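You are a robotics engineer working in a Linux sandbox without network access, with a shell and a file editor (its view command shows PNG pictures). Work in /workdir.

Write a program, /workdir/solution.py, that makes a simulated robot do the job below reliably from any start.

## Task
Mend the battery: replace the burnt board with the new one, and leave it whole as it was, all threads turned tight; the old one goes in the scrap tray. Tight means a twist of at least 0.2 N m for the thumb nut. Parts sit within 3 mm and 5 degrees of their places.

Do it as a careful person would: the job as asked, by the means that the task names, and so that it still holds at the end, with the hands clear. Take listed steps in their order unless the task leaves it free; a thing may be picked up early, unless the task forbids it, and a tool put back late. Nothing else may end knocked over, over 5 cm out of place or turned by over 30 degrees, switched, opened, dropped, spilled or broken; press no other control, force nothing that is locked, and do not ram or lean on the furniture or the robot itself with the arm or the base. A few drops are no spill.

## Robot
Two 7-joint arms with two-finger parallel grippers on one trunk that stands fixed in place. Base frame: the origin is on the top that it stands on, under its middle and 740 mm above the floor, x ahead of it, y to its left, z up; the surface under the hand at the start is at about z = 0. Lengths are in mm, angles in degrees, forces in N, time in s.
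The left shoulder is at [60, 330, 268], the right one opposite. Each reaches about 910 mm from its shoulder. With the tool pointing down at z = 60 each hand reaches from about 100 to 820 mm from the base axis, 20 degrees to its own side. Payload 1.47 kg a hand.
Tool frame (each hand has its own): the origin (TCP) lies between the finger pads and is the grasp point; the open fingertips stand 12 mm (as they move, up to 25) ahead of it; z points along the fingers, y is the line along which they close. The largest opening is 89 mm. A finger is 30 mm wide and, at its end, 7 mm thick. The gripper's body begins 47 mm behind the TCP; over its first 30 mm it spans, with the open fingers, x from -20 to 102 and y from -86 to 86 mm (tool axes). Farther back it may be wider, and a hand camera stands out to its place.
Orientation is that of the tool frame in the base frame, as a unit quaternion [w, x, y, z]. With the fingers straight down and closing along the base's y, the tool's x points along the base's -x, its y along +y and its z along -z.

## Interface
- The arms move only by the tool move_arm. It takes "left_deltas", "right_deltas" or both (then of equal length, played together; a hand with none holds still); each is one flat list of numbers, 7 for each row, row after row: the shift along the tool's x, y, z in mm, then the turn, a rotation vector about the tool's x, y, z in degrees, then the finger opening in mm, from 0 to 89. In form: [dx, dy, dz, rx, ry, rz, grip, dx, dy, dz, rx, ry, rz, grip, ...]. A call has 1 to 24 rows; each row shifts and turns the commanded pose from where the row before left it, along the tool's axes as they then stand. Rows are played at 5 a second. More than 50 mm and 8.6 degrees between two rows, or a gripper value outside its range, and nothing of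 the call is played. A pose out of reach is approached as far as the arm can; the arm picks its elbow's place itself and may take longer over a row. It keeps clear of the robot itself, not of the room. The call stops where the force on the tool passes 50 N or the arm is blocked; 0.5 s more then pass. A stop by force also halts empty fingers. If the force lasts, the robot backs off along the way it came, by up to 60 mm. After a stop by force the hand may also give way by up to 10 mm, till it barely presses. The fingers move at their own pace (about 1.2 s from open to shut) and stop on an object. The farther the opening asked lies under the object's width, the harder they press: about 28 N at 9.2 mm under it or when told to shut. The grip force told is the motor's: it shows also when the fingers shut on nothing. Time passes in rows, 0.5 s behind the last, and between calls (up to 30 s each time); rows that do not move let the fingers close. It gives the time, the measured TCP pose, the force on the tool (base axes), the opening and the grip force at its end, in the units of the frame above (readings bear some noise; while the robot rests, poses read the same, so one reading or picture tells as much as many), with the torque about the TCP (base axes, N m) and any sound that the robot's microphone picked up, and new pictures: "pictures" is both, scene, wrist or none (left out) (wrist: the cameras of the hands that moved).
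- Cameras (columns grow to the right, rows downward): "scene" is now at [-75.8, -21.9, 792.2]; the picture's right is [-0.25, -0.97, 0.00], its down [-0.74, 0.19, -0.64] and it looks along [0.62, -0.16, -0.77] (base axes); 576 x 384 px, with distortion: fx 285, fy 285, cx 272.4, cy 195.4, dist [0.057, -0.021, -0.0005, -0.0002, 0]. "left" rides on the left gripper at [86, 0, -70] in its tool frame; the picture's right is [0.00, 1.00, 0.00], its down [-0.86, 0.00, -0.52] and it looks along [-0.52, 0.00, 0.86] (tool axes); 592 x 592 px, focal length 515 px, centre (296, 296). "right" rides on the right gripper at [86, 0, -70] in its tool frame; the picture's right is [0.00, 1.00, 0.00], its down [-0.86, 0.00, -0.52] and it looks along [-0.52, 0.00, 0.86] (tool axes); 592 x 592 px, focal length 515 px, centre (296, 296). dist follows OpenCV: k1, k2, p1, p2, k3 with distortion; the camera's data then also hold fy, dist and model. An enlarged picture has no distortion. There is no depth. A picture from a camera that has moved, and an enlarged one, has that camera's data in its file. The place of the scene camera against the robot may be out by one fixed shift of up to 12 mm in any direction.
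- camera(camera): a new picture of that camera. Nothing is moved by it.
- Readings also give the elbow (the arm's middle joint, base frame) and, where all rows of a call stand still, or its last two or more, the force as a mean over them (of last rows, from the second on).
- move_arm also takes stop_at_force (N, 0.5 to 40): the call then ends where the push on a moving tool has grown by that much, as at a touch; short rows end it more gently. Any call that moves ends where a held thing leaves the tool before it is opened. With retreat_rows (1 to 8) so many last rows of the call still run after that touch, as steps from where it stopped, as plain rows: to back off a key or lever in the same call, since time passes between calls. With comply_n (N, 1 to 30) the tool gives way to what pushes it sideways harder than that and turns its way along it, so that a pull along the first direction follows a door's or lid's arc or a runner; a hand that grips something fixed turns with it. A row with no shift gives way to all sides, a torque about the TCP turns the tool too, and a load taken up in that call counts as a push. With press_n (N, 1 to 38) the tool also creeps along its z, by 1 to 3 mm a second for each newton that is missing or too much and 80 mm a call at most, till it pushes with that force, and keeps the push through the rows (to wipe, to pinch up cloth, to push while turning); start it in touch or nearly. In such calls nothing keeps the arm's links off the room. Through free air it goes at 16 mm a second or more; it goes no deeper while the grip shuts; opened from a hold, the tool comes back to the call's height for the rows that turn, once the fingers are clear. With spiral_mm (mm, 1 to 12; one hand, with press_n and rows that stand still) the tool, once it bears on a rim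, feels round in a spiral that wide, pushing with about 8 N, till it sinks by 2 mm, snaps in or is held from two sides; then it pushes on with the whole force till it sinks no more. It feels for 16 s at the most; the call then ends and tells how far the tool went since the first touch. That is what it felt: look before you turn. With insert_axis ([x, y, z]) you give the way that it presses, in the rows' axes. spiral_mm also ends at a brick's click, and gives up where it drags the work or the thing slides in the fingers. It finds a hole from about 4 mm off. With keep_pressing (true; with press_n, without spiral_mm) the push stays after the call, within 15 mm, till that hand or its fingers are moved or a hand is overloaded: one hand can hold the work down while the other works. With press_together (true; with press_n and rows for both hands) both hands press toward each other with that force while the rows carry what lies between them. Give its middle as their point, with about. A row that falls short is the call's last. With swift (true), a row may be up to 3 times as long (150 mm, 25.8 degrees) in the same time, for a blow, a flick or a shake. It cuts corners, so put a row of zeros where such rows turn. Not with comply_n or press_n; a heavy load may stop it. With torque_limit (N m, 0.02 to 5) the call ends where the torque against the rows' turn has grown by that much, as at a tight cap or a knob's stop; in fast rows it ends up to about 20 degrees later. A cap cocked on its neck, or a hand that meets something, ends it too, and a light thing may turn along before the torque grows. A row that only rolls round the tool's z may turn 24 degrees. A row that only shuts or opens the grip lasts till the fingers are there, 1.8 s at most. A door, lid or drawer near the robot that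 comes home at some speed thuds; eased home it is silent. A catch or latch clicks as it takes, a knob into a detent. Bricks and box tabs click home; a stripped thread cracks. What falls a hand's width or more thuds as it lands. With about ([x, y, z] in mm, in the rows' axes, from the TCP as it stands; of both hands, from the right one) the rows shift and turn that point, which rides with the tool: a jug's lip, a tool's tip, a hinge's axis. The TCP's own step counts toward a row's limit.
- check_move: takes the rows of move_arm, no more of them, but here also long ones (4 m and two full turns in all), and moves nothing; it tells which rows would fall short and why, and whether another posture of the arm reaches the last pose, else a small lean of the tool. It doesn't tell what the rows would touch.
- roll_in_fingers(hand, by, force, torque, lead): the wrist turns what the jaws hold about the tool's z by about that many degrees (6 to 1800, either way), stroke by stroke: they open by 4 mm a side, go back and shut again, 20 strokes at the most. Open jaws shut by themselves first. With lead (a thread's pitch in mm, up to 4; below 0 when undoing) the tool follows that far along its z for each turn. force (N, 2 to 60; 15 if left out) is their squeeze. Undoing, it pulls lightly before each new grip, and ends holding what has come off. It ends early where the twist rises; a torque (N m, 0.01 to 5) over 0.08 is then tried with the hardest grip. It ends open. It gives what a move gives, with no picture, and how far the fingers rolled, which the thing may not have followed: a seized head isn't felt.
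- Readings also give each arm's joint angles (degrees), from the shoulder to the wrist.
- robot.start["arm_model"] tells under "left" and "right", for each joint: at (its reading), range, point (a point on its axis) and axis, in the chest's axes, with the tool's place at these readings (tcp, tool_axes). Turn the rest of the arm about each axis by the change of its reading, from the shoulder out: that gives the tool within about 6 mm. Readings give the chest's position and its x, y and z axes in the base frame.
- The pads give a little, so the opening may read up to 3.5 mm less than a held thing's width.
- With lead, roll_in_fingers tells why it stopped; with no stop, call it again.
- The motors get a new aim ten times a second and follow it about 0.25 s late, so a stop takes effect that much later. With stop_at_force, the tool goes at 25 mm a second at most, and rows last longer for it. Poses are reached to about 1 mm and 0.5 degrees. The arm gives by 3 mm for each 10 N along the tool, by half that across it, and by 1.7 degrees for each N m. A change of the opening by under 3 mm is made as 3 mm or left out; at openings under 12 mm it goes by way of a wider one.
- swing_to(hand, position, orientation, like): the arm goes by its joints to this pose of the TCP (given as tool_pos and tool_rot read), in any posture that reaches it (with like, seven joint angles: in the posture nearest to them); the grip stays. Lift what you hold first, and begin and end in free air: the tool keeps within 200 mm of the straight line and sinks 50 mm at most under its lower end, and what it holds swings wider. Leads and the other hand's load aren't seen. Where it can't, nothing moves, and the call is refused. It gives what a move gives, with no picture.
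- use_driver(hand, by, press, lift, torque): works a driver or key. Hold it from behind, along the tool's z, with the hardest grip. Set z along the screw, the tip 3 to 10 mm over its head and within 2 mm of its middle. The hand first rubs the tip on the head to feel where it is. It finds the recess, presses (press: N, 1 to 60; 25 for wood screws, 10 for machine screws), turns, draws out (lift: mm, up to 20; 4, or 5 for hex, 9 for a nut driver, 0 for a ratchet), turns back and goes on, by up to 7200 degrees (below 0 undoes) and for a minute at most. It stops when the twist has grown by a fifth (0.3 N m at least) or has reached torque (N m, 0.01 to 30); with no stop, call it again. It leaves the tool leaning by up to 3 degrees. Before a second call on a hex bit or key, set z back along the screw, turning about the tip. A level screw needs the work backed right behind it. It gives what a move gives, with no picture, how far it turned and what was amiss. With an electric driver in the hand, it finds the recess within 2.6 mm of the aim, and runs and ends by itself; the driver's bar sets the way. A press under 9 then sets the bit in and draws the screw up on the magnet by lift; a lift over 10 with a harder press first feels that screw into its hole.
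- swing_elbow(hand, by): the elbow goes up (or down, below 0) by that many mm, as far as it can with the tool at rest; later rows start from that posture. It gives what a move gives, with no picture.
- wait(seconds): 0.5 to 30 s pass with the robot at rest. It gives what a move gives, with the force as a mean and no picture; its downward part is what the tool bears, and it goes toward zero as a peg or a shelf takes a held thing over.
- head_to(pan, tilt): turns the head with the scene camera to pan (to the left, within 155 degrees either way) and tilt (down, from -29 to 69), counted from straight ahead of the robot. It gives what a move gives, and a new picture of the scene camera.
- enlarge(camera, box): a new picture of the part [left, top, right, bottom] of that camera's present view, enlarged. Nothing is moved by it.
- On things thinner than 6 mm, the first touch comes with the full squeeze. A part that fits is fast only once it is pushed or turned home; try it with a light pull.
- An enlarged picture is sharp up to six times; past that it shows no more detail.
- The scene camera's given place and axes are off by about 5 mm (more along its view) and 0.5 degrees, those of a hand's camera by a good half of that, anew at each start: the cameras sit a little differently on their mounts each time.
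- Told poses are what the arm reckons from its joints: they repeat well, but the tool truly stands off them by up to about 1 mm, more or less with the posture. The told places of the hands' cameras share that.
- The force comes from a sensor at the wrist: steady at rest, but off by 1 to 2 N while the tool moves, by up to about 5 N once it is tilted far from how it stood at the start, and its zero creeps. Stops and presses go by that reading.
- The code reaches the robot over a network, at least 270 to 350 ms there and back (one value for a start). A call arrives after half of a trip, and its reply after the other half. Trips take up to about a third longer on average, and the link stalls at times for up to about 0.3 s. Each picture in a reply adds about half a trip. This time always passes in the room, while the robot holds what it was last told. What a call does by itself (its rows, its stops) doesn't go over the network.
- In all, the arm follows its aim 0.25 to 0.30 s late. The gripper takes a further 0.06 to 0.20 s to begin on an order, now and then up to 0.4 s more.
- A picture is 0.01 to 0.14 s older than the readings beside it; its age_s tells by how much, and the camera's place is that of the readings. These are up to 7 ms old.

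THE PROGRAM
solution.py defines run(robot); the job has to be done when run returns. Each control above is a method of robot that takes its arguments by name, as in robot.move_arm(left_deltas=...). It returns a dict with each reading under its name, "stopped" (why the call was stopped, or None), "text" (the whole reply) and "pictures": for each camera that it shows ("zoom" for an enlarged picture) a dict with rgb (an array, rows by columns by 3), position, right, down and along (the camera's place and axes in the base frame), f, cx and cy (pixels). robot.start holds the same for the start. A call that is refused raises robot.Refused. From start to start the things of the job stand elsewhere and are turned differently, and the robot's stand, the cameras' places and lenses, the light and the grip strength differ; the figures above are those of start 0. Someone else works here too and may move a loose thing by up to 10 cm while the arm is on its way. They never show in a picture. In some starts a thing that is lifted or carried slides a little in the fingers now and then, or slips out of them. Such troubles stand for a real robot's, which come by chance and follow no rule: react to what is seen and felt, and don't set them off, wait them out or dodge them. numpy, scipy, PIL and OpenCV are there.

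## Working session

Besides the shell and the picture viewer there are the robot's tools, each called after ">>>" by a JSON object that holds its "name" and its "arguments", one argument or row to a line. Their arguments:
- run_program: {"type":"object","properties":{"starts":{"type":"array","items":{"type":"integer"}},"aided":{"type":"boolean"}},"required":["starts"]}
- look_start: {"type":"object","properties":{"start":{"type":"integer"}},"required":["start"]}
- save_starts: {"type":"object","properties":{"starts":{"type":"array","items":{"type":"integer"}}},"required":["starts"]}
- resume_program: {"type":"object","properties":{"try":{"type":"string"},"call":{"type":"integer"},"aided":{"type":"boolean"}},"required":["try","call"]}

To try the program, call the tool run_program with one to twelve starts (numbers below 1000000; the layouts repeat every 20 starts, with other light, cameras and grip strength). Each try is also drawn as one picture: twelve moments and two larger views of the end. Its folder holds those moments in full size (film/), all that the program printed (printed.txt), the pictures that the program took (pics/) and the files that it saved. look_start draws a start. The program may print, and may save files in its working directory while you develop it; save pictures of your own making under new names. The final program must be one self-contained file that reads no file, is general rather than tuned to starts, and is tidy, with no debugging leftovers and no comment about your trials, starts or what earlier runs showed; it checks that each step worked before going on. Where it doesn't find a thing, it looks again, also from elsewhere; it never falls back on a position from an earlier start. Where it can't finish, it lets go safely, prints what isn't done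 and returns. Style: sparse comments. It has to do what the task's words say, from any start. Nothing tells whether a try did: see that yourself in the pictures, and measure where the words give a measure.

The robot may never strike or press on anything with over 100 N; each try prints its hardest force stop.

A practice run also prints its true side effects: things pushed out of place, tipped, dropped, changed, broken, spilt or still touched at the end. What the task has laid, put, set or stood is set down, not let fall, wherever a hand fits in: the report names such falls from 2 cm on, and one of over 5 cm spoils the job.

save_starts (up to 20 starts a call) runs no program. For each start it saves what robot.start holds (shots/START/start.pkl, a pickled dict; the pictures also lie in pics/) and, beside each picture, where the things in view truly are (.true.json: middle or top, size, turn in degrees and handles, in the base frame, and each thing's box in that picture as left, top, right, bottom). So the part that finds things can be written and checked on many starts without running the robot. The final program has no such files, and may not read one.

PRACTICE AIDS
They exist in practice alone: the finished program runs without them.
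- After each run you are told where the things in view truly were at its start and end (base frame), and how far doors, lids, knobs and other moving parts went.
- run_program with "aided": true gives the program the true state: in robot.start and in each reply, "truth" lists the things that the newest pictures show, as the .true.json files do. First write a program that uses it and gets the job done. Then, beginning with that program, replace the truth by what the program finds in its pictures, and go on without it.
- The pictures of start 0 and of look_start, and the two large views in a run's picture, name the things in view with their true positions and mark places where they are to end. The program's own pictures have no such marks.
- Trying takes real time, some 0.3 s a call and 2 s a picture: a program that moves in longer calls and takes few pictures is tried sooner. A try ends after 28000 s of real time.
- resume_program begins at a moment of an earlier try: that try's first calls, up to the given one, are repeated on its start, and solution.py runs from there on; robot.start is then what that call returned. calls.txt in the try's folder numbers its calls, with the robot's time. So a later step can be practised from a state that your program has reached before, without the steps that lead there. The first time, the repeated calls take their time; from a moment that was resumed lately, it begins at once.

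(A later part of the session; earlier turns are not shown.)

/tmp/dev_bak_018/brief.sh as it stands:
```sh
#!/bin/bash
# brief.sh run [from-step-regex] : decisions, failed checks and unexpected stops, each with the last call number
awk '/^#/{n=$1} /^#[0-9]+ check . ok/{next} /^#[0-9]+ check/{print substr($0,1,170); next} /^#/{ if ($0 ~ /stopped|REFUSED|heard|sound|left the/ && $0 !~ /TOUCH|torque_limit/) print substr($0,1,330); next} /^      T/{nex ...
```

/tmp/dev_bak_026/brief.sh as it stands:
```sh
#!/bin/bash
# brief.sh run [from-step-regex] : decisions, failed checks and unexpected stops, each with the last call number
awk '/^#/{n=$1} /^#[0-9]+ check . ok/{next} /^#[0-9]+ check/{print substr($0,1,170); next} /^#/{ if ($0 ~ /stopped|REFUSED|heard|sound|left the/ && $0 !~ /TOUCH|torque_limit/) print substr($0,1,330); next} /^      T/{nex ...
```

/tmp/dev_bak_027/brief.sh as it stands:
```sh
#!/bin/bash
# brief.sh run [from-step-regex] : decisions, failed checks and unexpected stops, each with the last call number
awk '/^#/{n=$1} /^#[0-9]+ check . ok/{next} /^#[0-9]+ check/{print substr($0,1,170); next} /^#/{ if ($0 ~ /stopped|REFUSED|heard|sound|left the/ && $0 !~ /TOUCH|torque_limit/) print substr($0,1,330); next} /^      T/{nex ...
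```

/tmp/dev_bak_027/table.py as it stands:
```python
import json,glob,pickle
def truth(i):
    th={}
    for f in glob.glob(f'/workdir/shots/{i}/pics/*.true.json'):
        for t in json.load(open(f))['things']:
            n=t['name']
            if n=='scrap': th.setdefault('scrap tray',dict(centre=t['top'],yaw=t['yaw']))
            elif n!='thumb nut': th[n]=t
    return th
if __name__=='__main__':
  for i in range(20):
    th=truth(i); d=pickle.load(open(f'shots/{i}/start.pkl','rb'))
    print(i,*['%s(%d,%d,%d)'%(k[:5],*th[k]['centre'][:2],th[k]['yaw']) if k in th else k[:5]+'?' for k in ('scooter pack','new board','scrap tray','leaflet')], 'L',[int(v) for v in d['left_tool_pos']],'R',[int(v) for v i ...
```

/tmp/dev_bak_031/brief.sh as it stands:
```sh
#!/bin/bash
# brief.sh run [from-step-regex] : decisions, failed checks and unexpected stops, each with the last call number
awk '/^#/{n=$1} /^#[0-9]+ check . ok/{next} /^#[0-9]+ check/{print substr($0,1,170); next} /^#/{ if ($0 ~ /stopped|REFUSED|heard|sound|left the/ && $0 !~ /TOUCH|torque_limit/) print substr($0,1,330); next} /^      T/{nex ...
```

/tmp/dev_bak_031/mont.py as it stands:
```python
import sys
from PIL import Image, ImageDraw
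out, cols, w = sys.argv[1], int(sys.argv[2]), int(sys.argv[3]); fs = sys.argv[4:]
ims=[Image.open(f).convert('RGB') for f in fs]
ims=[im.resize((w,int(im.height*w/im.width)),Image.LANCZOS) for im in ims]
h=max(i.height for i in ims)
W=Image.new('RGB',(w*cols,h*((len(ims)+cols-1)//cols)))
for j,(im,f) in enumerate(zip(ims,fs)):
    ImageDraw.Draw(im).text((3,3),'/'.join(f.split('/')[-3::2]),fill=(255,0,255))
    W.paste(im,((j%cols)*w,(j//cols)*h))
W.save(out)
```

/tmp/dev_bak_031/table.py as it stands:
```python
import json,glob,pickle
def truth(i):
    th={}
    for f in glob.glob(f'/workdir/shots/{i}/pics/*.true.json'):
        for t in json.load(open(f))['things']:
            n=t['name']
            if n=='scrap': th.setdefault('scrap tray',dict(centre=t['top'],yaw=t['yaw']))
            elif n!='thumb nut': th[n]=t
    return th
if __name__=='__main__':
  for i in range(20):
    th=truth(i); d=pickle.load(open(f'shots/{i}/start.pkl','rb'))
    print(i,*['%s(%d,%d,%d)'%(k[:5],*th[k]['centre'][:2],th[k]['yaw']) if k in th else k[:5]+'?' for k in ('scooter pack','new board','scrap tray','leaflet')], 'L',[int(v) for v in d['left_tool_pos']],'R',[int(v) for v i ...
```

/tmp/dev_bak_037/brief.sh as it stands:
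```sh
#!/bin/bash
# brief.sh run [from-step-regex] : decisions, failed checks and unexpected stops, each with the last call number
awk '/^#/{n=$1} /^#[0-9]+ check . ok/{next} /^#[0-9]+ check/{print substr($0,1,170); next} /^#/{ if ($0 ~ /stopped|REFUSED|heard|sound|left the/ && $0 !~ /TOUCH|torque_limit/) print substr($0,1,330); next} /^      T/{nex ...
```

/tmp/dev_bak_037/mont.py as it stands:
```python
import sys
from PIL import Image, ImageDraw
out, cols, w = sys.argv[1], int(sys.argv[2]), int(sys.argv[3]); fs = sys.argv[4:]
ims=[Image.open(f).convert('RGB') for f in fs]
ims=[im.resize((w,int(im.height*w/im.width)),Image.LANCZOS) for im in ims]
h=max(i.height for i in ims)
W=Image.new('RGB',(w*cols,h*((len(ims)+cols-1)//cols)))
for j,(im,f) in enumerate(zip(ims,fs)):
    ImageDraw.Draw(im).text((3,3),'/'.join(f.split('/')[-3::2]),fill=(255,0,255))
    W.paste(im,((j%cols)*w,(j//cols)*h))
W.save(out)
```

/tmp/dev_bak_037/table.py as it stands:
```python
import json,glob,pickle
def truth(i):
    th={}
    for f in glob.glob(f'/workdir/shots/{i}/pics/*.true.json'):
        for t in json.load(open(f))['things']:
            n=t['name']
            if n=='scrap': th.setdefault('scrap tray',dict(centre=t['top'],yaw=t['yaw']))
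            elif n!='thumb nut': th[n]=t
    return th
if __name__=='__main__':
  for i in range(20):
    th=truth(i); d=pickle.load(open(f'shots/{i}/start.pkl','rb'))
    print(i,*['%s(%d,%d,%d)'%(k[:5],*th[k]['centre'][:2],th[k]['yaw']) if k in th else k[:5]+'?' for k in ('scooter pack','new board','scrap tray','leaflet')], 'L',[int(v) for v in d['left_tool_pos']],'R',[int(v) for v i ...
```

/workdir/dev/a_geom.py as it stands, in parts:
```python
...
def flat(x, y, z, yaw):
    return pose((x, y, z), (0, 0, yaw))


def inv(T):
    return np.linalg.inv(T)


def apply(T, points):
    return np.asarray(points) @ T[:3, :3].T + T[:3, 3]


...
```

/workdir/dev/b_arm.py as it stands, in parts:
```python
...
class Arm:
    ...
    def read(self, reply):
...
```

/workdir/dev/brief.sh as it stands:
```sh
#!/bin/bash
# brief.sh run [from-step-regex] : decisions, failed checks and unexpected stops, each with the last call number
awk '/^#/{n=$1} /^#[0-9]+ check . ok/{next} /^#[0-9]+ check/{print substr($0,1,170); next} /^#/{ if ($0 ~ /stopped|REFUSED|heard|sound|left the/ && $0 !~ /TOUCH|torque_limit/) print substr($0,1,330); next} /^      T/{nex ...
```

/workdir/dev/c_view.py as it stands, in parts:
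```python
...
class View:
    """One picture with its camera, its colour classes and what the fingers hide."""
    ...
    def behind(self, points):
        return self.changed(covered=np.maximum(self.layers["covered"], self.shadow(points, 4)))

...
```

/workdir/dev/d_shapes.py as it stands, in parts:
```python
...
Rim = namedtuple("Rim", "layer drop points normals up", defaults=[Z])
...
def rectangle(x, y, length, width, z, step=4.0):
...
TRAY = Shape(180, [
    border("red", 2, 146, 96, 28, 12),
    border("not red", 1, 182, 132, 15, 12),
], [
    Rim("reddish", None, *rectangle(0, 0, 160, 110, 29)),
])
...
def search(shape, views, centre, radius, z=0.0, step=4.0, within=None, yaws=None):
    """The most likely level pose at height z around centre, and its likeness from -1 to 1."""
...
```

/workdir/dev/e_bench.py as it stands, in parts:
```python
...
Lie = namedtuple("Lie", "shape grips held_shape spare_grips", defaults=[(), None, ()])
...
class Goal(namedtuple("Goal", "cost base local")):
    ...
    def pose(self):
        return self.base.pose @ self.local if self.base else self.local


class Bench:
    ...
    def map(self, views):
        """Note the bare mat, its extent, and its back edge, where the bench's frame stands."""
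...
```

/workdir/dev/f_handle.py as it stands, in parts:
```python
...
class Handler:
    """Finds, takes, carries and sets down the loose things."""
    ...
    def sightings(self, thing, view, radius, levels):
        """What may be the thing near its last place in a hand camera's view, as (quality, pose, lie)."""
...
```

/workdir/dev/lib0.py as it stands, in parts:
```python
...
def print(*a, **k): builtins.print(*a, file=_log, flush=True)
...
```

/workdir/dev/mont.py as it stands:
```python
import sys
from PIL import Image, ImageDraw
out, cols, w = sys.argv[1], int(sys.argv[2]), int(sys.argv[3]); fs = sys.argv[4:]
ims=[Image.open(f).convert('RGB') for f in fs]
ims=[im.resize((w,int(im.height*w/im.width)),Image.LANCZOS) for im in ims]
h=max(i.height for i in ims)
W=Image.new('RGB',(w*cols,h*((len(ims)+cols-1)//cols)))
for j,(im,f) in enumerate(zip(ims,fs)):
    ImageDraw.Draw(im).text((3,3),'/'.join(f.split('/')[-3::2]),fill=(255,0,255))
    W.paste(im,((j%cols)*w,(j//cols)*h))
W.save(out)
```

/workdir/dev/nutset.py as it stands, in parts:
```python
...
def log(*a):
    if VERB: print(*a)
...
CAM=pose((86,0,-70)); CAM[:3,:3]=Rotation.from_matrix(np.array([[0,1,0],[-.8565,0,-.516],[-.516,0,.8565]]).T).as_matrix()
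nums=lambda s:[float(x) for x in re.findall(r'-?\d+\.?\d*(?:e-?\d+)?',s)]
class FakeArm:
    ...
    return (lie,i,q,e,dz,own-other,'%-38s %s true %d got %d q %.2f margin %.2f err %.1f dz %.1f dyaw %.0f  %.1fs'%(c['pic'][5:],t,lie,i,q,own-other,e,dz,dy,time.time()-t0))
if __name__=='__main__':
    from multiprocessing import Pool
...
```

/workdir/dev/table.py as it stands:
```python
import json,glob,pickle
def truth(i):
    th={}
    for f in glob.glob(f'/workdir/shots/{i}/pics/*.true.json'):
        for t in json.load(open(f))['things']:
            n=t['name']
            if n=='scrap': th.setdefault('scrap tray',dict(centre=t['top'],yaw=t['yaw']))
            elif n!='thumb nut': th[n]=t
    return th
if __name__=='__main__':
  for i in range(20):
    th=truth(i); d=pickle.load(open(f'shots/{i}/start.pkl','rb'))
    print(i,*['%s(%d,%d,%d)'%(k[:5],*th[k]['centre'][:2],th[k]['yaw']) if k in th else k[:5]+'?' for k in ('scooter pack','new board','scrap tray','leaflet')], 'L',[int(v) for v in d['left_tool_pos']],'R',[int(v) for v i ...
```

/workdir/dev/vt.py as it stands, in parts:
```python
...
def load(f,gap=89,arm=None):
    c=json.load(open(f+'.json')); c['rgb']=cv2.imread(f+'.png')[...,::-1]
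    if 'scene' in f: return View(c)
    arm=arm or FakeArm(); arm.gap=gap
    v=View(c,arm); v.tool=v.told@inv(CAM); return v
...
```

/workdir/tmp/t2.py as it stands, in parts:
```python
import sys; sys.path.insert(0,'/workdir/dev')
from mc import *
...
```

```bash
cd /workdir; dev/brief.sh 040_start307/ "== put the burnt" | cut -c1-190 | uniq -f1 | head -70; dev/brief.sh 040_start332/ | sed -n '/^#131/,/== take off the hatch/p' | cut -c1-200; grep -a "T (" runs/040_start332/log.txt | grep -a thumb | cut -c1-120 | sed -n '50,90p'
```

```text
#167 == put the burnt board in the scrap tray
#167 way burnt board left 1.2 grip 0/0 (221.7 -342.0 4.0|-96.0 0.0) rolls 24 19 stretch 421 615 z 133
#170 seen burnt board 0.98 (261.3 -120.0 50.3|-89.9 0.0) 0
#170 way burnt board left 1.2 grip 0/0 (221.7 -342.0 4.0|-96.0 0.0) rolls 24 19 stretch 421 615 z 133
#181 in hand burnt board [-0.05 0.59 1.05] [-0.14 -0.51 0.04] 0.95 1 (223.0 -341.8 74.8|-95.9 0.4)
#181 seen scrap tray 0.96 (216.5 -341.4 0.3|83.9 0.0) 0
#184 put burnt board [0. 0. 0.] height 0.37
#188 seen burnt board 0.98 (216.1 -341.3 4.4|-96.5 0.0) 0
#188 seen scrap tray 0.90 (215.1 -355.9 0.4|83.9 0.1) 0
#188 == fit the new board
#188 way new board right 1.4 grip 0/0 (260.7 -120.0 50.0|-90.0 0.0) rolls -60 136 stretch 402 222 z 148
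#196 seen new board 0.99 (196.8 134.0 0.1|133.1 0.1) 0
#196 way new board right 1.4 grip 0/0 (259.6 -120.7 50.0|-90.1 0.0) rolls -60 136 stretch 408 221 z 148
#208 in hand new board [-0.45 -0.6 -5.48] [-0.17 2.89 -0.16] 0.97 1 (258.9 -119.3 116.4|-90.2 3.0)
#208 pack (259.8 -90.2 0.2|-90.0 0.0) 1.00
#213 put new board [0. 0. 0.] height 0.24
#217 seen new board 0.95 (260.3 -119.7 50.1|-90.1 0.0) 0
#217 pack (259.7 -90.5 0.1|-90.0 0.1) 1.00
#217 == fit the hatch
#217 way hatch right 0.0 grip 180/0 (259.7 -120.5 68.0|-90.0 0.0) rolls -62 -44 stretch 570 227 z 210
#222 seen hatch 0.99 (398.8 218.0 -0.3|119.9 0.1) 0
#222 way hatch right 0.0 grip 180/0 (259.7 -120.5 68.0|-90.0 0.0) rolls -62 -44 stretch 569 227 z 210
#233 in hand hatch [-0.28 0.64 -4.52] [ 0.15 -0.14 -0.01] 0.89 1 (259.7 -119.4 133.6|-90.2 0.4)
#233 pack (259.7 -90.5 0.0|-90.0 0.0) 0.00
#236 put hatch [0. 0. 0.] height -0.52
#240 seen hatch 0.96 (260.6 -119.7 67.6|89.9 0.0) 0
#240 pack (259.9 -90.2 0.1|-90.0 0.0) 0.99
#240 == screw a thumb nut on tight
#240 way thumb nut left 1.0 grip 180/0 (259.9 -50.2 78.0|-0.0 0.0) rolls 102 118 stretch 385 363 z 162
#246 seen thumb nut 0.98 (159.4 -120.0 0.0|0.0 0.0) 0
#246 way thumb nut left 1.0 grip 180/0 (260.8 -50.0 78.0|-0.0 0.0) rolls 102 118 stretch 385 364 z 162
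#254 MISSING thumb nut
#258 seen thumb nut 1.00 (121.1 -177.9 0.0|0.0 0.0) 0
#258 way thumb nut left 2.1 grip -60/0 (260.8 -50.0 78.0|-90.0 0.0) rolls -23 88 stretch 436 364 z 156
#259 check L left hand would fall short: row 2, 3, 4, 5, 6, 7, 8, 9, 10, 11, 12 (row 2: the arm would meet the other arm; short by 5.0 mm and 6.0 degrees; another posture
#261 check L left hand would fall short: row 2, 3, 4, 5, 6, 7, 8, 9, 10, 11, 12 (row 2: the arm would meet the other arm; short by 4.0 mm and 6.0 degrees; another posture
#262 check L left hand would fall short: row 2, 3, 4, 5, 6, 7, 8, 9, 10, 11, 12 (row 2: the arm would meet the other arm; short by 3.0 mm and 6.0 degrees; another posture
#262 way thumb nut left 2.1 grip -60/0 (260.8 -50.0 78.0|-60.0 0.0) rolls -23 58 stretch 436 364 z 158
#263 check L left hand would fall short: row 2, 3, 4, 5, 6, 7, 8, 9, 10, 11, 12 (row 2: the arm would meet the other arm; short by 5.0 mm and 6.0 degrees; another posture
#265 check L left hand would fall short: row 2, 3, 4, 5, 6, 7, 8, 9, 10, 11, 12 (row 2: the arm would meet the other arm; short by 4.0 mm and 6.0 degrees; another posture
#266 check L left hand would fall short: row 2, 3, 4, 5, 6, 7, 8, 9, 10, 11, 12 (row 2: the arm would meet the other arm; short by 3.0 mm and 6.0 degrees; another posture
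#266 way thumb nut left 2.6 grip 180/0 (260.8 -50.0 78.0|-0.0 0.0) rolls 97 118 stretch 436 364 z 158
#267 check L left hand would fall short: row 3, 4, 5, 6, 7 (row 3: the arm would meet the other arm; short by 56.0 mm and 0.0 degrees; another posture of the arm reaches 
#268 check L left hand would fall short: row 3, 4, 5, 6, 7 (row 3: the arm would meet the other arm; short by 55.0 mm and 0.0 degrees; another posture of the arm reaches 
#269 check L left hand would fall short: row 3, 4, 5, 6, 7 (row 3: the arm would meet the other arm; short by 37.0 mm and 0.0 degrees; another posture of the arm reaches 
#270 check L left hand would fall short: row 2, 3, 4, 5, 6, 7 (row 2: the arm would meet the other arm; short by 30.0 mm and 0.0 degrees; another posture of the arm reach
#270 way thumb nut left 2.6 grip 180/0 (260.8 -50.0 78.0|30.0 0.0) rolls 97 88 stretch 436 364 z 158
#271 check L left hand would fall short: row 3, 4, 5, 6, 7 (row 3: the arm would meet the other arm; short by 56.0 mm and 0.0 degrees; another posture of the arm reaches 
#272 check L left hand would fall short: row 3, 4, 5, 6, 7 (row 3: the arm would meet the other arm; short by 55.0 mm and 0.0 degrees; another posture of the arm reaches 
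#273 check L left hand would fall short: row 3, 4, 5, 6, 7 (row 3: the arm would meet the other arm; short by 37.0 mm and 0.0 degrees; another posture of the arm reaches 
#274 check L left hand would fall short: row 2, 3, 4, 5, 6, 7 (row 2: the arm would meet the other arm; short by 30.0 mm and 0.0 degrees; another posture of the arm reach
#274 way thumb nut left 2.6 grip 150/0 (260.8 -50.0 78.0|-90.0 0.0) rolls 127 -122 stretch 436 364 z 153
#275 check L left hand would fall short: row 2, 3, 4, 5, 6, 7, 8, 9, 10, 11, 12, 13, 14, 15, 16, 17 (row 2: the arm would meet the other arm; short by 21.0 mm and 6.0 deg
#277 check L left hand would fall short: row 2, 3, 4, 5, 6, 7, 8, 9, 10, 11, 12, 13, 14, 15, 16, 17 (row 2: the arm would meet the other arm; short by 12.0 mm and 5.0 deg
#278 check L left hand would fall short: row 2, 3, 4, 5, 6, 7, 8, 9, 10, 11, 12, 13, 14, 15, 16 (row 2: the arm would meet the other arm; short by 43.0 mm and 19.0 degree
#278 way thumb nut left 2.6 grip 150/0 (260.8 -50.0 78.0|30.0 0.0) rolls 127 118 stretch 436 364 z 158
#279 check L left hand would fall short: row 2, 3, 4, 5, 6, 7, 8 (row 2: the arm would meet the other arm; short by 21.0 mm and 6.0 degrees; another posture of the arm re
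#281 check L left hand would fall short: row 2, 3, 4, 5, 6, 7, 8 (row 2: the arm would meet the other arm; short by 12.0 mm and 5.0 degrees; another posture of the arm re
#282 check L left hand would fall short: row 2, 3, 4, 5, 6, 7 (row 2: the arm would meet the other arm; short by 43.0 mm and 19.0 degrees; another posture of the arm reac
#282 way thumb nut left 3.6 grip -150/0 (260.8 -50.0 78.0|-30.0 0.0) rolls 67 118 stretch 436 364 z 158
#283 check L left hand would fall short: row 3, 4, 5, 6, 7, 8 (row 3: the arm would meet the other arm; short by 45.0 mm and 12.0 degrees; another posture of the arm reac
#284 check L left hand would fall short: row 3, 4, 5, 6, 7, 8 (row 3: the arm would meet the other arm; short by 46.0 mm and 12.0 degrees; another posture of the arm reac
#285 check L left hand would fall short: row 3, 4, 5, 6, 7, 8 (row 3: the arm would meet the other arm; short by 35.0 mm and 15.0 degrees; another posture of the arm reac
#286 check L left hand would fall short: row 3, 4, 5, 6, 7, 8 (row 3: the arm would meet the other arm; short by 34.0 mm and 15.0 degrees; another posture of the arm reac
#286 way thumb nut left 3.6 grip -150/0 (260.8 -50.0 78.0|-0.0 0.0) rolls 67 88 stretch 436 364 z 158
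#287 check L left hand would fall short: row 3, 4, 5, 6, 7, 8, 9 (row 3: the arm would meet the other arm; short by 45.0 mm and 12.0 degrees; another posture of the arm r
#288 check L left hand would fall short: row 3, 4, 5, 6, 7, 8, 9 (row 3: the arm would meet the other arm; short by 46.0 mm and 12.0 degrees; another posture of the arm r
#289 check L left hand would fall short: row 3, 4, 5, 6, 7, 8 (row 3: the arm would meet the other arm; short by 35.0 mm and 15.0 degrees; another posture of the arm reac
#290 check L left hand would fall short: row 3, 4, 5, 6, 7, 8, 9 (row 3: the arm would meet the other arm; short by 34.0 mm and 15.0 degrees; another posture of the arm r
#290 way thumb nut left 3.9 grip 120/0 (260.8 -50.0 78.0|-90.0 0.0) rolls 157 -92 stretch 436 364 z 153
#131 move_ R t302 n2 g13.0 p[258.7,-141.3,155.4] yaw163.6 tilt0.1 q[-66,73,120,155,-55,87,-71] F[-0.4,0.2,-0.3] Mz0.00 gap13.3/0 stopped in row 2 (right hand): the held thing left the tool; the comman
#136 seen thumb nut 0.87 (286.0 -182.2 -0.0|114.5 0.0) 2
#136 way thumb nut right 3.0 grip 0/35 (260.0 240.0 0.0|-29.7 0.0) rolls -112 92 stretch 214 519 z 150
#139 seen thumb nut -1.20 (259.0 -141.0 75.2|-89.7 0.0) 0
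#139 MISSING thumb nut
#144 seen thumb nut 0.86 (276.0 -179.6 -0.0|118.6 0.0) 2
#144 way thumb nut right 8.4 grip 0/35 (260.0 240.0 0.0|-29.7 0.0) rolls -114 92 stretch 214 519 z 150
#147 seen thumb nut -1.46 (258.8 -141.1 76.3|-89.7 0.0) 0
#147 MISSING thumb nut
#152 seen thumb nut 0.83 (277.9 -179.6 -0.0|111.9 0.0) 2
#152 way thumb nut right 5.7 grip 180/-20 (260.0 240.0 0.0|60.3 0.0) rolls 83 16 stretch 184 416 z 150
#156 seen thumb nut 0.28 (309.7 -172.8 -0.0|179.9 0.0) 2
#156 MISSING thumb nut
#161 seen thumb nut 0.85 (260.6 -164.6 76.0|30.3 11.6) 0
#161 way thumb nut right 2.0 grip -90/0 (260.0 180.0 0.0|-179.7 0.0) rolls 121 -22 stretch 185 472 z 155
#164 seen thumb nut 0.79 (258.7 -166.8 76.2|52.4 16.3) 0
#164 way thumb nut right 2.0 grip -90/0 (260.0 180.0 0.0|-179.7 0.0) rolls 116 -22 stretch 184 472 z 155
#177 in hand thumb nut [-5.62 1.03 -7.24] [ 0.8 8.01 -0.05] 0.88 1 (258.1 174.4 61.9|-179.9 8.2)
#181 put thumb nut [0. 0. 0.] height -0.20
#185 seen thumb nut 0.94 (260.9 180.4 0.0|0.0 0.0) 0
#185 == take off the hatch
      T (thumbn,[259,-162,78],-39,23)
      T (thumbn,[259,-162,98],-39,23)
      T (thumbn,[259,-162,133],-39,23)
      T (thumbn,[262,160,122],132,7)
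      T (thumbn,[259,175,69],139,8)
      T (thumbn,[260,175,69],139,8)
      T (thumbn,[261,179,22],139,1)
      T (thumbn,[261,180,23],139,0)
      T (thumbn,[262,180,8],139,0)
      T (thumbn,[381,81,8],131,0)
      T (thumbn,[381,80,28],131,0)
      T (thumbn,[382,80,62],131,0)
      T (thumbn,[269,7,156],-65,0)
      T (thumbn,[259,-1,157],-50,0)
      T (thumbn,[260,0,96],-50,0)
      T (thumbn,[260,0,94],-50,0)
      T (thumbn,[259,-1,92],-50,0)
      T (thumbn,[259,-1,93],-50,0)
      T (thumbn,[259,-1,85],-50,0)
      T (thumbn,[259,-1,85],121,0)
      T (thumbn,[259,-1,85],73,0)
      T (thumbn,[259,-1,84],-167,0)
      T (thumbn,[259,-1,84],-46,0)
      T (thumbn,[259,-1,83],-46,0)
      T (thumbn,[259,-1,83],75,0)
      T (thumbn,[259,-1,82],-164,0)
      T (thumbn,[259,-1,82],-43,0)
      T (thumbn,[259,-1,81],77,0)
      T (thumbn,[259,-1,80],-162,0)
      T (scooter,[259,-40,44],-90,0) (thumbn,[259,0,80],-42,0)
      T (scooter,[259,-41,44],-90,0) (thumbn,[259,-1,80],-42,0)
      T (thumbn,[259,-1,79],-62,0)
      T (thumbn,[259,-1,79],-63,0)
      T (thumbn,[259,-1,79],-64,0)
      T (thumbn,[262,180,8],138,0)
      T (thumbn,[262,180,28],138,0)
      T (thumbn,[261,180,63],138,0)
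      T (thumbn,[258,-141,155],-118,0)
      T (thumbn,[259,-141,155],-118,0)
      T (thumbn,[260,-141,94],-118,0)
      T (thumbn,[260,-141,92],-118,0)
```

```bash
cd /workdir; ls runs/040_start307/pics/*.png | xargs -n1 basename | tr '\n' ' '; echo; ls runs/040_start314/pics/*.png | xargs -n1 basename | tr '\n' ' '; echo; ls runs/040_start332/pics/*.png | xargs -n1 basename | tr '\n' ' '
```

```text
000_left.png 000_right.png 000_scene.png 001_scene.png 007_left.png 011_left.png 014_left.png 018_left.png 019_scene.png 027_right.png 030_right.png 034_right.png 038_right.png 041_right.png 051_left.png 055_left.png 059_left.png 062_left.png 066_left.png 071_left.png 115_left.png 122_left.png 126_left.png 167_left.png 177_left.png 181_left.png 193_left.png 202_left.png 206_left.png 217_left.png 225_left.png 234_right.png 247_right.png 257_right.png 262_right.png 274_right.png 281_right.png 288_left.png 301_left.png 369_left.png 381_left.png 391_left.png 394_left.png 406_left.png 409_left.png 515_left.png 530_left.png 532_left.png 639_left.png 
000_left.png 000_right.png 000_scene.png 001_scene.png 010_left.png 013_left.png 017_left.png 021_left.png 024_left.png 032_right.png 037_right.png 041_right.png 044_right.png 048_right.png 054_right.png 097_right.png 108_right.png 113_right.png 154_right.png 162_right.png 170_left.png 182_left.png 192_left.png 195_left.png 208_left.png 218_left.png 231_right.png 242_right.png 251_right.png 258_left.png 270_left.png 279_left.png 286_right.png 301_right.png 304_right.png 378_right.png 393_right.png 395_right.png 448_right.png 
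000_left.png 000_right.png 000_scene.png 001_scene.png 004_scene.png 010_left.png 014_left.png 018_left.png 021_left.png 023_scene.png 030_left.png 034_left.png 038_left.png 041_left.png 045_left.png 054_right.png 057_right.png 061_right.png 065_right.png 069_right.png 073_right.png 116_right.png 127_right.png 131_right.png 168_right.png 172_right.png 177_right.png 180_right.png 186_right.png 190_right.png 196_right.png 199_right.png 213_right.png 222_right.png 225_right.png 237_right.png 244_right.png 252_left.png 266_left.png 275_left.png 279_left.png 289_left.png 295_left.png 302_left.png 306_left.png 317_left.png 327_left.png 335_right.png 349_right.png 351_right.png 404_right.png 420_right.png 422_right.png 477_right.png 
```

```bash
cd /workdir; python3 dev/mont.py tmp/m.png 4 400 runs/040_start307/pics/{217,225}_left.png runs/040_start314/pics/{208,218}_left.png runs/040_start332/pics/{168,172,177,180,186,190,196,199}_right.png; dev/brief.sh 040_start307/ | grep -v "check [LR]" | sed -n '/^#290/,/^#392/p' | cut -c1-170 | tail -22; grep -a -B1 -A1 '^#1[3-6][0-9] ' runs/040_start332/log.txt | grep -a "T (" | head
```

```text
#290 way thumb nut left 3.9 grip 120/0 (260.8 -50.0 78.0|-90.0 0.0) rolls 157 -92 stretch 436 364 z 153
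#294 way thumb nut left 3.9 grip 120/0 (260.8 -50.0 78.0|-60.0 0.0) rolls 157 -122 stretch 436 364 z 153
#298 way thumb nut left 4.3 grip -120/0 (260.8 -50.0 78.0|-60.0 0.0) rolls 37 118 stretch 436 364 z 158
#302 way thumb nut left 4.3 grip -120/0 (260.8 -50.0 78.0|-30.0 0.0) rolls 37 88 stretch 436 364 z 158
#306 way thumb nut left 4.4 grip 60/0 (260.8 -50.0 78.0|-90.0 0.0) rolls -143 -32 stretch 436 364 z 156
#310 way thumb nut left 4.4 grip 60/0 (260.8 -50.0 78.0|-60.0 0.0) rolls -143 -62 stretch 436 364 z 158
#314 way thumb nut left 4.6 grip -90/0 (260.8 -50.0 78.0|-90.0 0.0) rolls 7 118 stretch 436 364 z 156
#318 way thumb nut left 4.6 grip -90/0 (260.8 -50.0 78.0|-60.0 0.0) rolls 7 88 stretch 436 364 z 158
#322 way thumb nut left 9.2 grip 180/20 (400.0 160.0 0.0|180.0 0.0) rolls 106 -36 stretch 454 233 z 150
#325 seen thumb nut 0.96 (121.1 -178.0 -0.0|5.9 0.0) 0
#325 way thumb nut left 9.2 grip 180/20 (400.0 160.0 0.0|180.0 0.0) rolls 106 -36 stretch 454 233 z 150
#337 in hand thumb nut [-0.89 0.16 0.26] [-0.21 6.4 0.01] 0.35 6 (376.0 160.9 64.7|179.9 6.2)
#342 put thumb nut [0. 0. 0.] height -0.57
#346 seen thumb nut 0.91 (400.3 160.1 -0.0|6.5 0.0) 0
#346 way thumb nut left 0.0 grip 0/0 (260.8 -50.0 78.0|-90.0 0.0) rolls -27 28 stretch 304 364 z 210
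#349 seen thumb nut 0.90 (399.9 160.0 0.1|0.0 0.0) 0
#349 way thumb nut left 0.0 grip 0/0 (260.8 -50.0 78.0|-90.0 0.0) rolls -27 28 stretch 304 364 z 210
#361 in hand thumb nut [-0.94 -0.24 -0.01] [-0.09 -0.31 -0. ] 0.86 1 (261.7 -50.5 146.9|57.7 0.7)
#361 pack (260.8 -90.1 -0.4|-90.0 0.1) 0.95
#363 in hand thumb nut [-0.01 0.2 -0.16] [-0.06 -0.14 -0. ] 0.88 1 (261.9 -49.6 86.6|57.8 0.4)
#368 nut [0. 0. 0.] height 77.43
#392 turns 6.05
      T (thumbn,[259,-141,87],-62,0)
      T (thumbn,[259,-141,96],-62,0)
      T (service,[259,-70,79],-90,0) (thumbn,[260,-162,78],-38,26)
```

View /workdir/tmp/m.png

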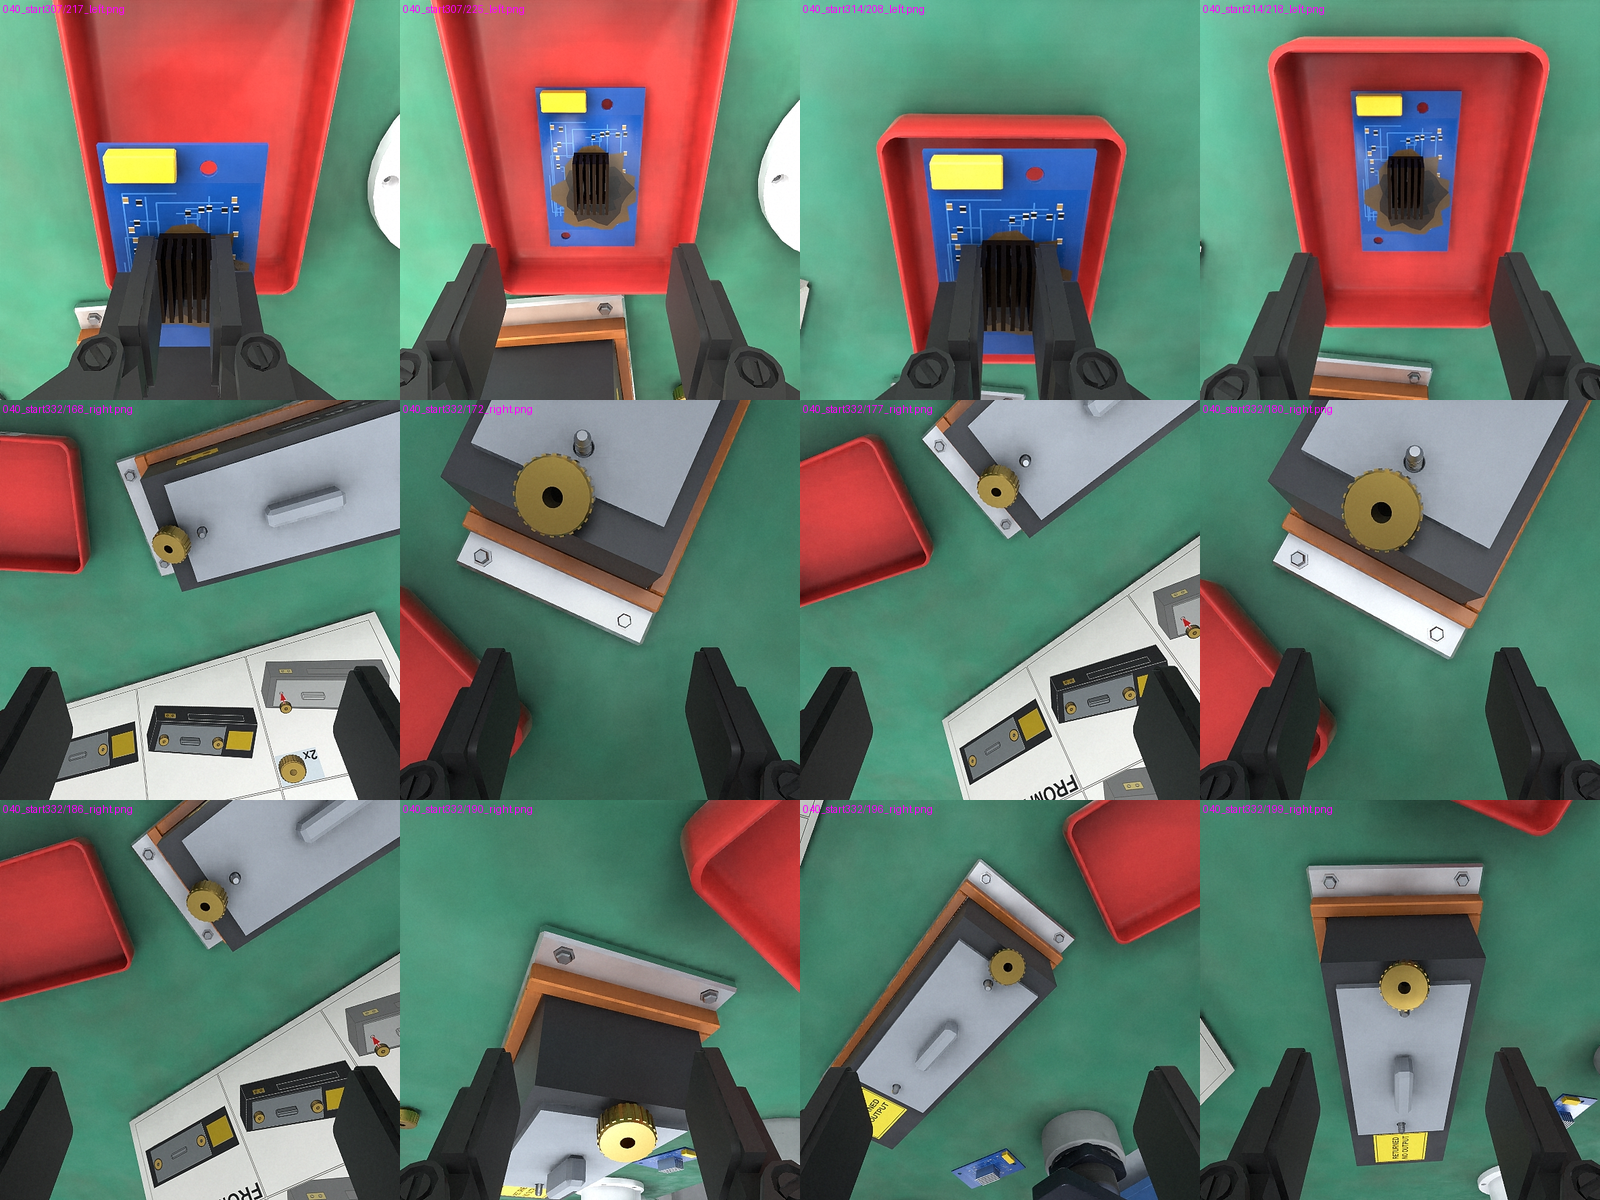

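```bash
cd /workdir; cat dev/vt.py | head -50; cat runs/040_start314/pics/208_left.json | head -c 600; sed -n 1,40p dev/nutset.py
```

```text
"""offline helpers"""
import sys,json,glob,pickle,os,time
os.chdir('/workdir'); sys.path.insert(0,'dev')
for f in ('a_geom','b_arm','c_view','d_shapes'):
    if os.path.exists(f'dev/{f}.py'): exec(compile(open(f'dev/{f}.py').read(),f,'exec'))
from table import truth
np.set_printoptions(precision=2,suppress=True,linewidth=200)
CAM=pose((86,0,-70)); CAM[:3,:3]=Rotation.from_matrix(np.array([[0,1,0],[-.8565,0,-.516],[-.516,0,.8565]]).T).as_matrix()
class FakeArm:
    def __init__(s): s.mount=np.eye(4); s.gap=89; s.tool=np.eye(4)
def load(f,gap=89,arm=None):
    c=json.load(open(f+'.json')); c['rgb']=cv2.imread(f+'.png')[...,::-1]
    if 'scene' in f: return View(c)
    arm=arm or FakeArm(); arm.gap=gap
    v=View(c,arm); v.tool=v.told@inv(CAM); return v
def classes(v):
    o=np.zeros_like(v.rgb)
    for k,c in dict(green=(0,160,0),yellow=(255,255,0),blue=(0,0,255),red=(255,0,0),grey=(170,170,170)).items(): o+=v.layers[k][...,None]*c
    return np.clip(o,0,255).astype('u1')
def sheet(ims,cols,w,out='tmp/a.png'):
    ims=[cv2.resize(np.uint8(i),(w,int(w*i.shape[0]/i.shape[1])),interpolation=cv2.INTER_AREA) for i in ims]
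    h=max(i.shape[0] for i in ims); ims=[np.pad(i,((0,h-i.shape[0]),(0,0),(0,0))) for i in ims]
    while len(ims)%cols: ims.append(ims[0]*0)
    cv2.imwrite(out,np.vstack([np.hstack(ims[j:j+cols]) for j in range(0,len(ims),cols)])[...,::-1])
def show(T): return '(%.2f %.2f %.2f | yaw %.2f tilt %.2f)'%(*T[:3,3],yaw_of(T),tilt_of(T))
def draw(v,shape,T,k=1,reach=3):
    o=cv2.resize(np.uint8(v.rgb),None,fx=k,fy=k,interpolation=cv2.INTER_CUBIC)
    for rim in shape.rims:
        for p in v.project(apply(T,rim.points)): cv2.circle(o,tuple(np.int32((p+.5)*k)),0,(0,255,255),-1)
        P,f,a,n=edge_points(v,T,rim,reach)
        for p,m in zip(f,((v.project(apply(T,P))-f)*a).sum(1)): cv2.circle(o,tuple(np.int32((p+.5)*k)),1,(255,0,255) if abs(m)<1 else (255,0,0),-1)
    return o
def resid(views,shape,T):
    for rim in shape.rims:
        out=[]
        for v in views:
            P,f,a,n=edge_points(v,T,rim,3); m=-((v.project(apply(T,P))-f)*a).sum(1)
            out.append('%3d/%3d %5.2f±%.2f'%(len(m),n,np.median(m),np.std(m)) if len(m) else '      -           ')
        print('  %-10s'%rim.layer,*out)
def sides(views,rim,T,reach=5):
    """edge offsets in mm, by outward normal"""
    for v in views:
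        P,f,a,n=edge_points(v,T,rim,reach)
        if not len(P): continue
        idx=[np.argmin(norm(rim.points[:,:2]-p[:2])) for p in P]; N=rim.normals[idx]
        p0=v.project(apply(T,P)); k=((v.project(apply(T,P+.1*N))-p0)*a).sum(1)/.1; d=((f-p0)*a).sum(1)/k
        print('   ',*['%s %5.2f(%2d)'%(nm,np.median(d[N@e>.7]),(N@e>.7).sum()) if (N@e>.7).sum()>2 else nm+'    -     ' for nm,e in (('-x',-X),('+x',X),('-y',-Y),('+y',Y))])
{"position": [268.9, -377.1, 171.9], "right": [-0.9876, -0.1572, 0.0034], "down": [-0.1327, 0.8447, 0.5186], "along": [-0.0843, 0.5117, -0.855], "f": 515.4, "cx": 296.0, "cy": 296.0, "age_s": 0.038}"""offline: every picture in which a nut was sighted, with truth; scores Handler.sightings on them"""
import sys,os,re,glob,json,pickle,time
os.chdir('/workdir')
src=''.join(open(f'dev/{f}.py').read() for f in 'a_geom b_arm c_view d_shapes e_bench f_handle g_job'.split())
VERB=os.environ.get('V')
def log(*a):
    if VERB: print(*a)
exec(compile(src,'sol','exec'))
def show(T): return "(%.1f %.1f %.1f|%.1f %.1f)" % (*T[:3, 3], yaw_of(T), tilt_of(T))
np.set_printoptions(precision=2,suppress=True,linewidth=200)
CAM=pose((86,0,-70)); CAM[:3,:3]=Rotation.from_matrix(np.array([[0,1,0],[-.8565,0,-.516],[-.516,0,.8565]]).T).as_matrix()
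nums=lambda s:[float(x) for x in re.findall(r'-?\d+\.?\d*(?:e-?\d+)?',s)]
class FakeArm:
    def __init__(s): s.mount=np.eye(4); s.gap=89; s.tool=np.eye(4)
def cases(run):
    pics=[p[:-4] for p in sorted(glob.glob(run+'/pics/*.png'))][3:]
    mounts={}; packs={}; nuts=[]; k=-1; out=[]; cur=None
    for l in open(run+'/log.txt'):
        if l.startswith('#'):
            cur=None
            if "'pictures'" in l or ' head_ ' in l:
                k+=1; g=re.search(r'gap([\d.]+)',l)
                cur=dict(pic=pics[k],gap=float(g[1]) if g else 89,call=l.split()[0])
        elif l.startswith('   calibrated'):
            n=nums(l); s=l.split()[1]; mounts[s]=pose(n[6:9],n[9:12]); packs[s]=flat(n[0],n[1],0,n[3])
        elif l.startswith('      T'):
            for m in re.findall(r'\(thumbn,([^)]*)\)',l): nuts.append(nums(m))
        elif l.startswith('   seen thumb') and cur and 'scene' not in cur['pic'] and 'False' not in l:
            n=nums(l); s=cur['pic'].split('_')[-1]
            if s not in mounts: continue
            near=[t for t in nuts if np.hypot(t[0]-n[1],t[1]-n[2])<45]
            if not near: continue
            out.append(dict(cur,mount=mounts[s],pack=packs[s],truth=near[-1],old=n)); cur=None
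    return out
def view_of(c):
    d=json.load(open(c['pic']+'.json')); d['rgb']=cv2.imread(c['pic']+'.png')[...,::-1]
    a=FakeArm(); a.gap=c['gap']; a.mount=c['mount']; v=View(d,a); v.tool=v.told@inv(CAM); return v
def score(c):
    h=Handler.__new__(Handler); h.bench=b=Bench([]); b.pack.pose=c['pack']; b.hatch.pose=c['pack']@flat(BAY_X,0,PACK_TOP,0)
    for t in (b.old,b.new): t.pose=c['pack']@flat(BAY_X,0,50,0)
```

```bash
cd /workdir; cat > dev/trayset.py <<'EOF'
import sys; sys.path.insert(0,'/workdir/dev')
exec(open('/workdir/dev/nutset.py').read().split('def cases')[0])
from table import truth
from multiprocessing import Pool
def cases(run):
    pics=[p[:-4] for p in sorted(glob.glob(run+'/pics/*.png'))][3:]
    mounts={}; packs={}; k=-1; out=[]; cur=None; tray=None
    for l in open(run+'/log.txt',errors='replace'):
        if l.startswith('#'):
            cur=None
            if "'pictures'" in l or ' head_ ' in l:
                k+=1; g=re.search(r'gap([\d.]+)',l)
                cur=dict(pic=pics[k],gap=float(g[1]) if g else 89,held=None)
        elif l.startswith('   calibrated'):
            n=nums(l); s=l.split()[1]; mounts[s]=pose(n[6:9],n[9:12]); packs[s]=flat(n[0],n[1],0,n[3])
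        elif l.startswith('      T'):
            for m in re.findall(r'\(scrapt,([^)]*)\)',l): tray=nums(m)
        elif l.startswith('   in hand burnt') and cur:
            n=nums(l[l.index('('):]); cur['held']=flat(*n[:4])
        elif l.startswith('   seen scrap') and cur and 'scene' not in cur['pic']:
            s=cur['pic'].split('_')[-1]
            if s in mounts: out.append(dict(cur,mount=mounts[s],pack=packs[s],old=nums(l)))
            cur=None
    if tray is None: return []
    return [dict(c,truth=flat(tray[0],tray[1],0,tray[3])) for c in out[:4]]
def score(a):
    c,drop=a
    d=json.load(open(c['pic']+'.json')); d['rgb']=cv2.imread(c['pic']+'.png')[...,::-1]
    arm=FakeArm(); arm.gap=c['gap']; arm.mount=c['mount']; v=View(d,arm); v.tool=v.told@inv(CAM)
    h=Handler.__new__(Handler); h.bench=b=Bench([]); b.pack.pose=c['pack']
    if c['held'] is not None: v=v.behind(apply(c['held'],b.old.hull))
    if drop!='now': b.tray.lies=(Lie(TRAY._replace(rims=[Rim("reddish",drop,*rectangle(0,0,160,110,29))])),); b.tray.lie=b.tray.lies[0]
    res=[]
    for off in ((10,3),(-10,-3)):
        b.tray.pose=c['truth']@flat(*off,0,1)
        f=h.sightings(b.tray,v,45,[0.0]); q,T,_=max(f,key=by_cost); e=apply(inv(c['truth']),T[:3,3]); res+=[q,e[0],e[1]]
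    return res
if __name__=='__main__':
    cs=[c for r in sorted(glob.glob('runs/03[4689]*')+glob.glob('runs/04*')) if os.path.exists(r+'/log.txt') for c in cases(r)]
    print(len(cs))
    with Pool(4) as p:
        for drop in eval(sys.argv[1]):
            R=np.array(p.map(score,[(c,drop) for c in cs])); e=np.maximum(np.hypot(R[:,1],R[:,2]),np.hypot(R[:,4],R[:,5])); q=np.minimum(R[:,0],R[:,3])
            print(drop,'q mean %.2f min %.2f; err median %.1f >4: %d >12: %d'%(q.mean(),q.min(),np.median(e),(e>4).sum(),(e>12).sum()))
            for c,r,x in zip(cs,R,e):
                if x>4 and os.environ.get('L'): print('  ',c['pic'][5:],c['held'] is not None,r)
EOF
time L=1 python3 dev/trayset.py "['now']"; python3 dev/trayset.py "[29,27,25]"
```

```text
24
now q mean 0.96 min 0.77; err median 1.2 >4: 8 >12: 3
   034_start229/pics/179_right True [  0.99 -11.46   1.24   0.99  -9.96   1.23]
   034_start229/pics/182_right True [ 1.   -5.88  0.95  1.02 -9.98  0.97]
   034_start230/pics/182_right True [ 0.97  5.34 -0.13  0.97  4.94 -0.12]
   038_start409/pics/180_right True [ 1.   -7.23  0.47  1.   -5.24  0.47]
   039_start332/pics/217_left True [  0.94 -10.51   0.25   0.97  -9.98   0.24]
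   039_start332/pics/221_left True [  0.87 -21.63   0.01   0.85 -21.97   0.01]
   039_start332/pics/224_left True [  0.77 -31.87   0.07   0.77 -33.08   0.08]
   039_start332/pics/228_left True [  0.77 -31.88   0.27   0.77 -33.09   0.27]
24
29 q mean 0.95 min 0.70; err median 1.2 >4: 8 >12: 3
27 q mean 0.95 min 0.70; err median 1.2 >4: 8 >12: 3
25 q mean 0.95 min 0.70; err median 1.2 >4: 8 >12: 3
real	0m3.003s
user	0m5.181s
sys	0m0.272s
```

```bash
cd /workdir; python3 - <<'EOF'
s=open('dev/trayset.py').read()
s=s.replace("    if tray is None: return []\n","""    if tray is None:
        free=[c for c in out if c['held'] is None]
        if not free: return []
        o=free[-1]['old']; tray=[o[1],o[2],0,o[4]]
""")
open('dev/trayset.py','w').write(s)
EOF
L=1 python3 dev/trayset.py "['now', 27]"; python3 dev/trayset.py "[29,25]"
```

```text
80
now q mean 0.95 min 0.57; err median 0.8 >4: 33 >12: 6
   034_start221/pics/204_left True [ 0.97  2.76 -0.11  0.93  4.49 -0.11]
   034_start222/pics/204_right True [ 1.02 10.03  0.12  1.    6.67  0.12]
   034_start224/pics/201_left True [0.98 7.16 0.05 0.96 6.27 0.05]
   034_start229/pics/179_right True [  0.99 -11.46   1.24   0.99  -9.96   1.23]
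   034_start229/pics/182_right True [ 1.   -5.88  0.95  1.02 -9.98  0.97]
   034_start230/pics/182_right True [ 0.97  5.34 -0.13  0.97  4.94 -0.12]
   034_start233/pics/210_left True [ 1.02  9.99  0.14  0.97 -3.57  0.14]
   034_start234/pics/225_left True [ 1.   10.13  0.09  0.97  7.81  0.09]
   034_start235/pics/206_left True [ 1.02 10.02  0.2   1.    4.5   0.21]
   034_start239/pics/204_left True [ 0.99 10.16  0.12  0.95 -2.28  0.13]
   036_start308/pics/205_left True [ 1.02 10.09  0.18  1.    5.11  0.17]
   038_start402/pics/199_right True [ 1.02 10.02  0.06  0.97 -1.63  0.05]
   038_start409/pics/180_right True [ 1.   -7.23  0.47  1.   -5.24  0.47]
   038_start417/pics/278_right True [ 0.83 -0.31  0.02  0.79 -6.36  0.02]
   039_start302/pics/213_right True [ 1.02 10.03  0.09  1.    7.41  0.09]
   039_start307/pics/217_left True [ 0.78  0.38 -0.16  0.74 25.12 -0.16]
   039_start307/pics/221_left True [ 0.72 35.68  0.04  0.71 35.04  0.04]
   039_start307/pics/224_left True [ 0.72 33.21 -0.04  0.78 27.59 -0.04]
   039_start313/pics/209_left True [ 1.02 10.61  0.03  1.    8.2   0.03]
   039_start315/pics/269_left True [1.02 9.99 0.21 1.   6.91 0.21]
   039_start318/pics/216_right True [  0.95   2.14   0.1    0.96 -10.01   0.1 ]
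   039_start322/pics/199_right True [ 0.97  9.95 -0.15  0.97  5.21 -0.14]
   039_start332/pics/217_left True [  0.94 -10.51   0.25   0.97  -9.98   0.24]
   039_start332/pics/221_left True [  0.87 -21.63   0.01   0.85 -21.97   0.01]
   039_start332/pics/224_left True [  0.77 -31.87   0.07   0.77 -33.08   0.08]
   039_start332/pics/228_left True [  0.77 -31.88   0.27   0.77 -33.09   0.27]
   039_start334/pics/210_left True [ 1.01 10.   -0.06  0.97 -2.21 -0.07]
   039_start402/pics/206_right True [ 1.02 10.04  0.1   0.97 -3.7   0.1 ]
   040_start301/pics/222_left True [ 0.83 10.13  0.44  0.57 -2.54  0.42]
   040_start301/pics/252_left True [ 0.91 -4.27 -0.15  0.92 -5.77 -0.15]
   040_start307/pics/217_left True [ 0.97 10.06  0.14  0.96  7.47  0.14]
   040_start314/pics/208_left True [ 0.81 -8.42 -0.14  0.85 -7.16 -0.14]
   040_start402/pics/196_right True [ 0.92 -5.27 -0.34  0.92 -4.45 -0.33]
27 q mean 0.92 min 0.51; err median 0.6 >4: 24 >12: 6
   034_start221/pics/204_left True [ 0.97  2.76 -0.11  0.88  4.49 -0.11]
   034_start222/pics/204_right True [ 0.73 10.03  0.12  0.71  6.67  0.12]
   034_start224/pics/201_left True [ 0.64 10.1   0.04  0.63  6.27  0.05]
   034_start229/pics/179_right True [  0.99 -11.46   1.24   0.99  -9.96   1.23]
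   034_start229/pics/182_right True [ 1.   -5.88  0.95  1.02 -9.98  0.97]
   034_start230/pics/182_right True [ 0.97  5.34 -0.13  0.97  4.94 -0.12]
   034_start234/pics/225_left True [ 0.72 10.13  0.09  0.97  7.81  0.09]
   036_start308/pics/205_left True [1.   4.51 0.17 1.   4.51 0.17]
   038_start409/pics/180_right True [ 1.   -7.23  0.47  1.   -5.24  0.47]
   038_start417/pics/278_right True [ 0.83 -0.31  0.02  0.79 -6.36  0.02]
   039_start302/pics/213_right True [ 0.72 10.03  0.09  0.71  7.41  0.09]
   039_start307/pics/217_left True [ 0.78  0.38 -0.16  0.74 25.12 -0.16]
   039_start307/pics/221_left True [ 0.72 35.68  0.04  0.71 35.04  0.04]
   039_start307/pics/224_left True [ 0.72 33.21 -0.04  0.78 27.59 -0.04]
   039_start313/pics/209_left True [ 0.69 10.61  0.03  0.67  8.2   0.03]
   039_start315/pics/269_left True [0.73 9.99 0.21 0.72 6.91 0.21]
   039_start322/pics/199_right True [ 0.69  9.95 -0.15  0.98 -0.4  -0.14]
   039_start332/pics/217_left True [  0.94 -10.51   0.25   0.97  -9.98   0.24]
   039_start332/pics/221_left True [  0.87 -21.63   0.01   0.85 -21.97   0.01]
   039_start332/pics/224_left True [  0.77 -31.87   0.07   0.77 -33.08   0.08]
   039_start332/pics/228_left True [  0.77 -31.88   0.27   0.7   -9.99   0.11]
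   040_start307/pics/217_left True [ 0.97 10.06  0.14  0.96  7.47  0.14]
   040_start314/pics/208_left True [ 0.51 -8.42 -0.14  0.69  0.71 -0.16]
   040_start402/pics/196_right True [ 0.61 -5.27 -0.34  0.89  0.88 -0.34]
80
29 q mean 0.92 min 0.61; err median 0.6 >4: 23 >12: 6
25 q mean 0.92 min 0.61; err median 0.6 >4: 24 >12: 6
```

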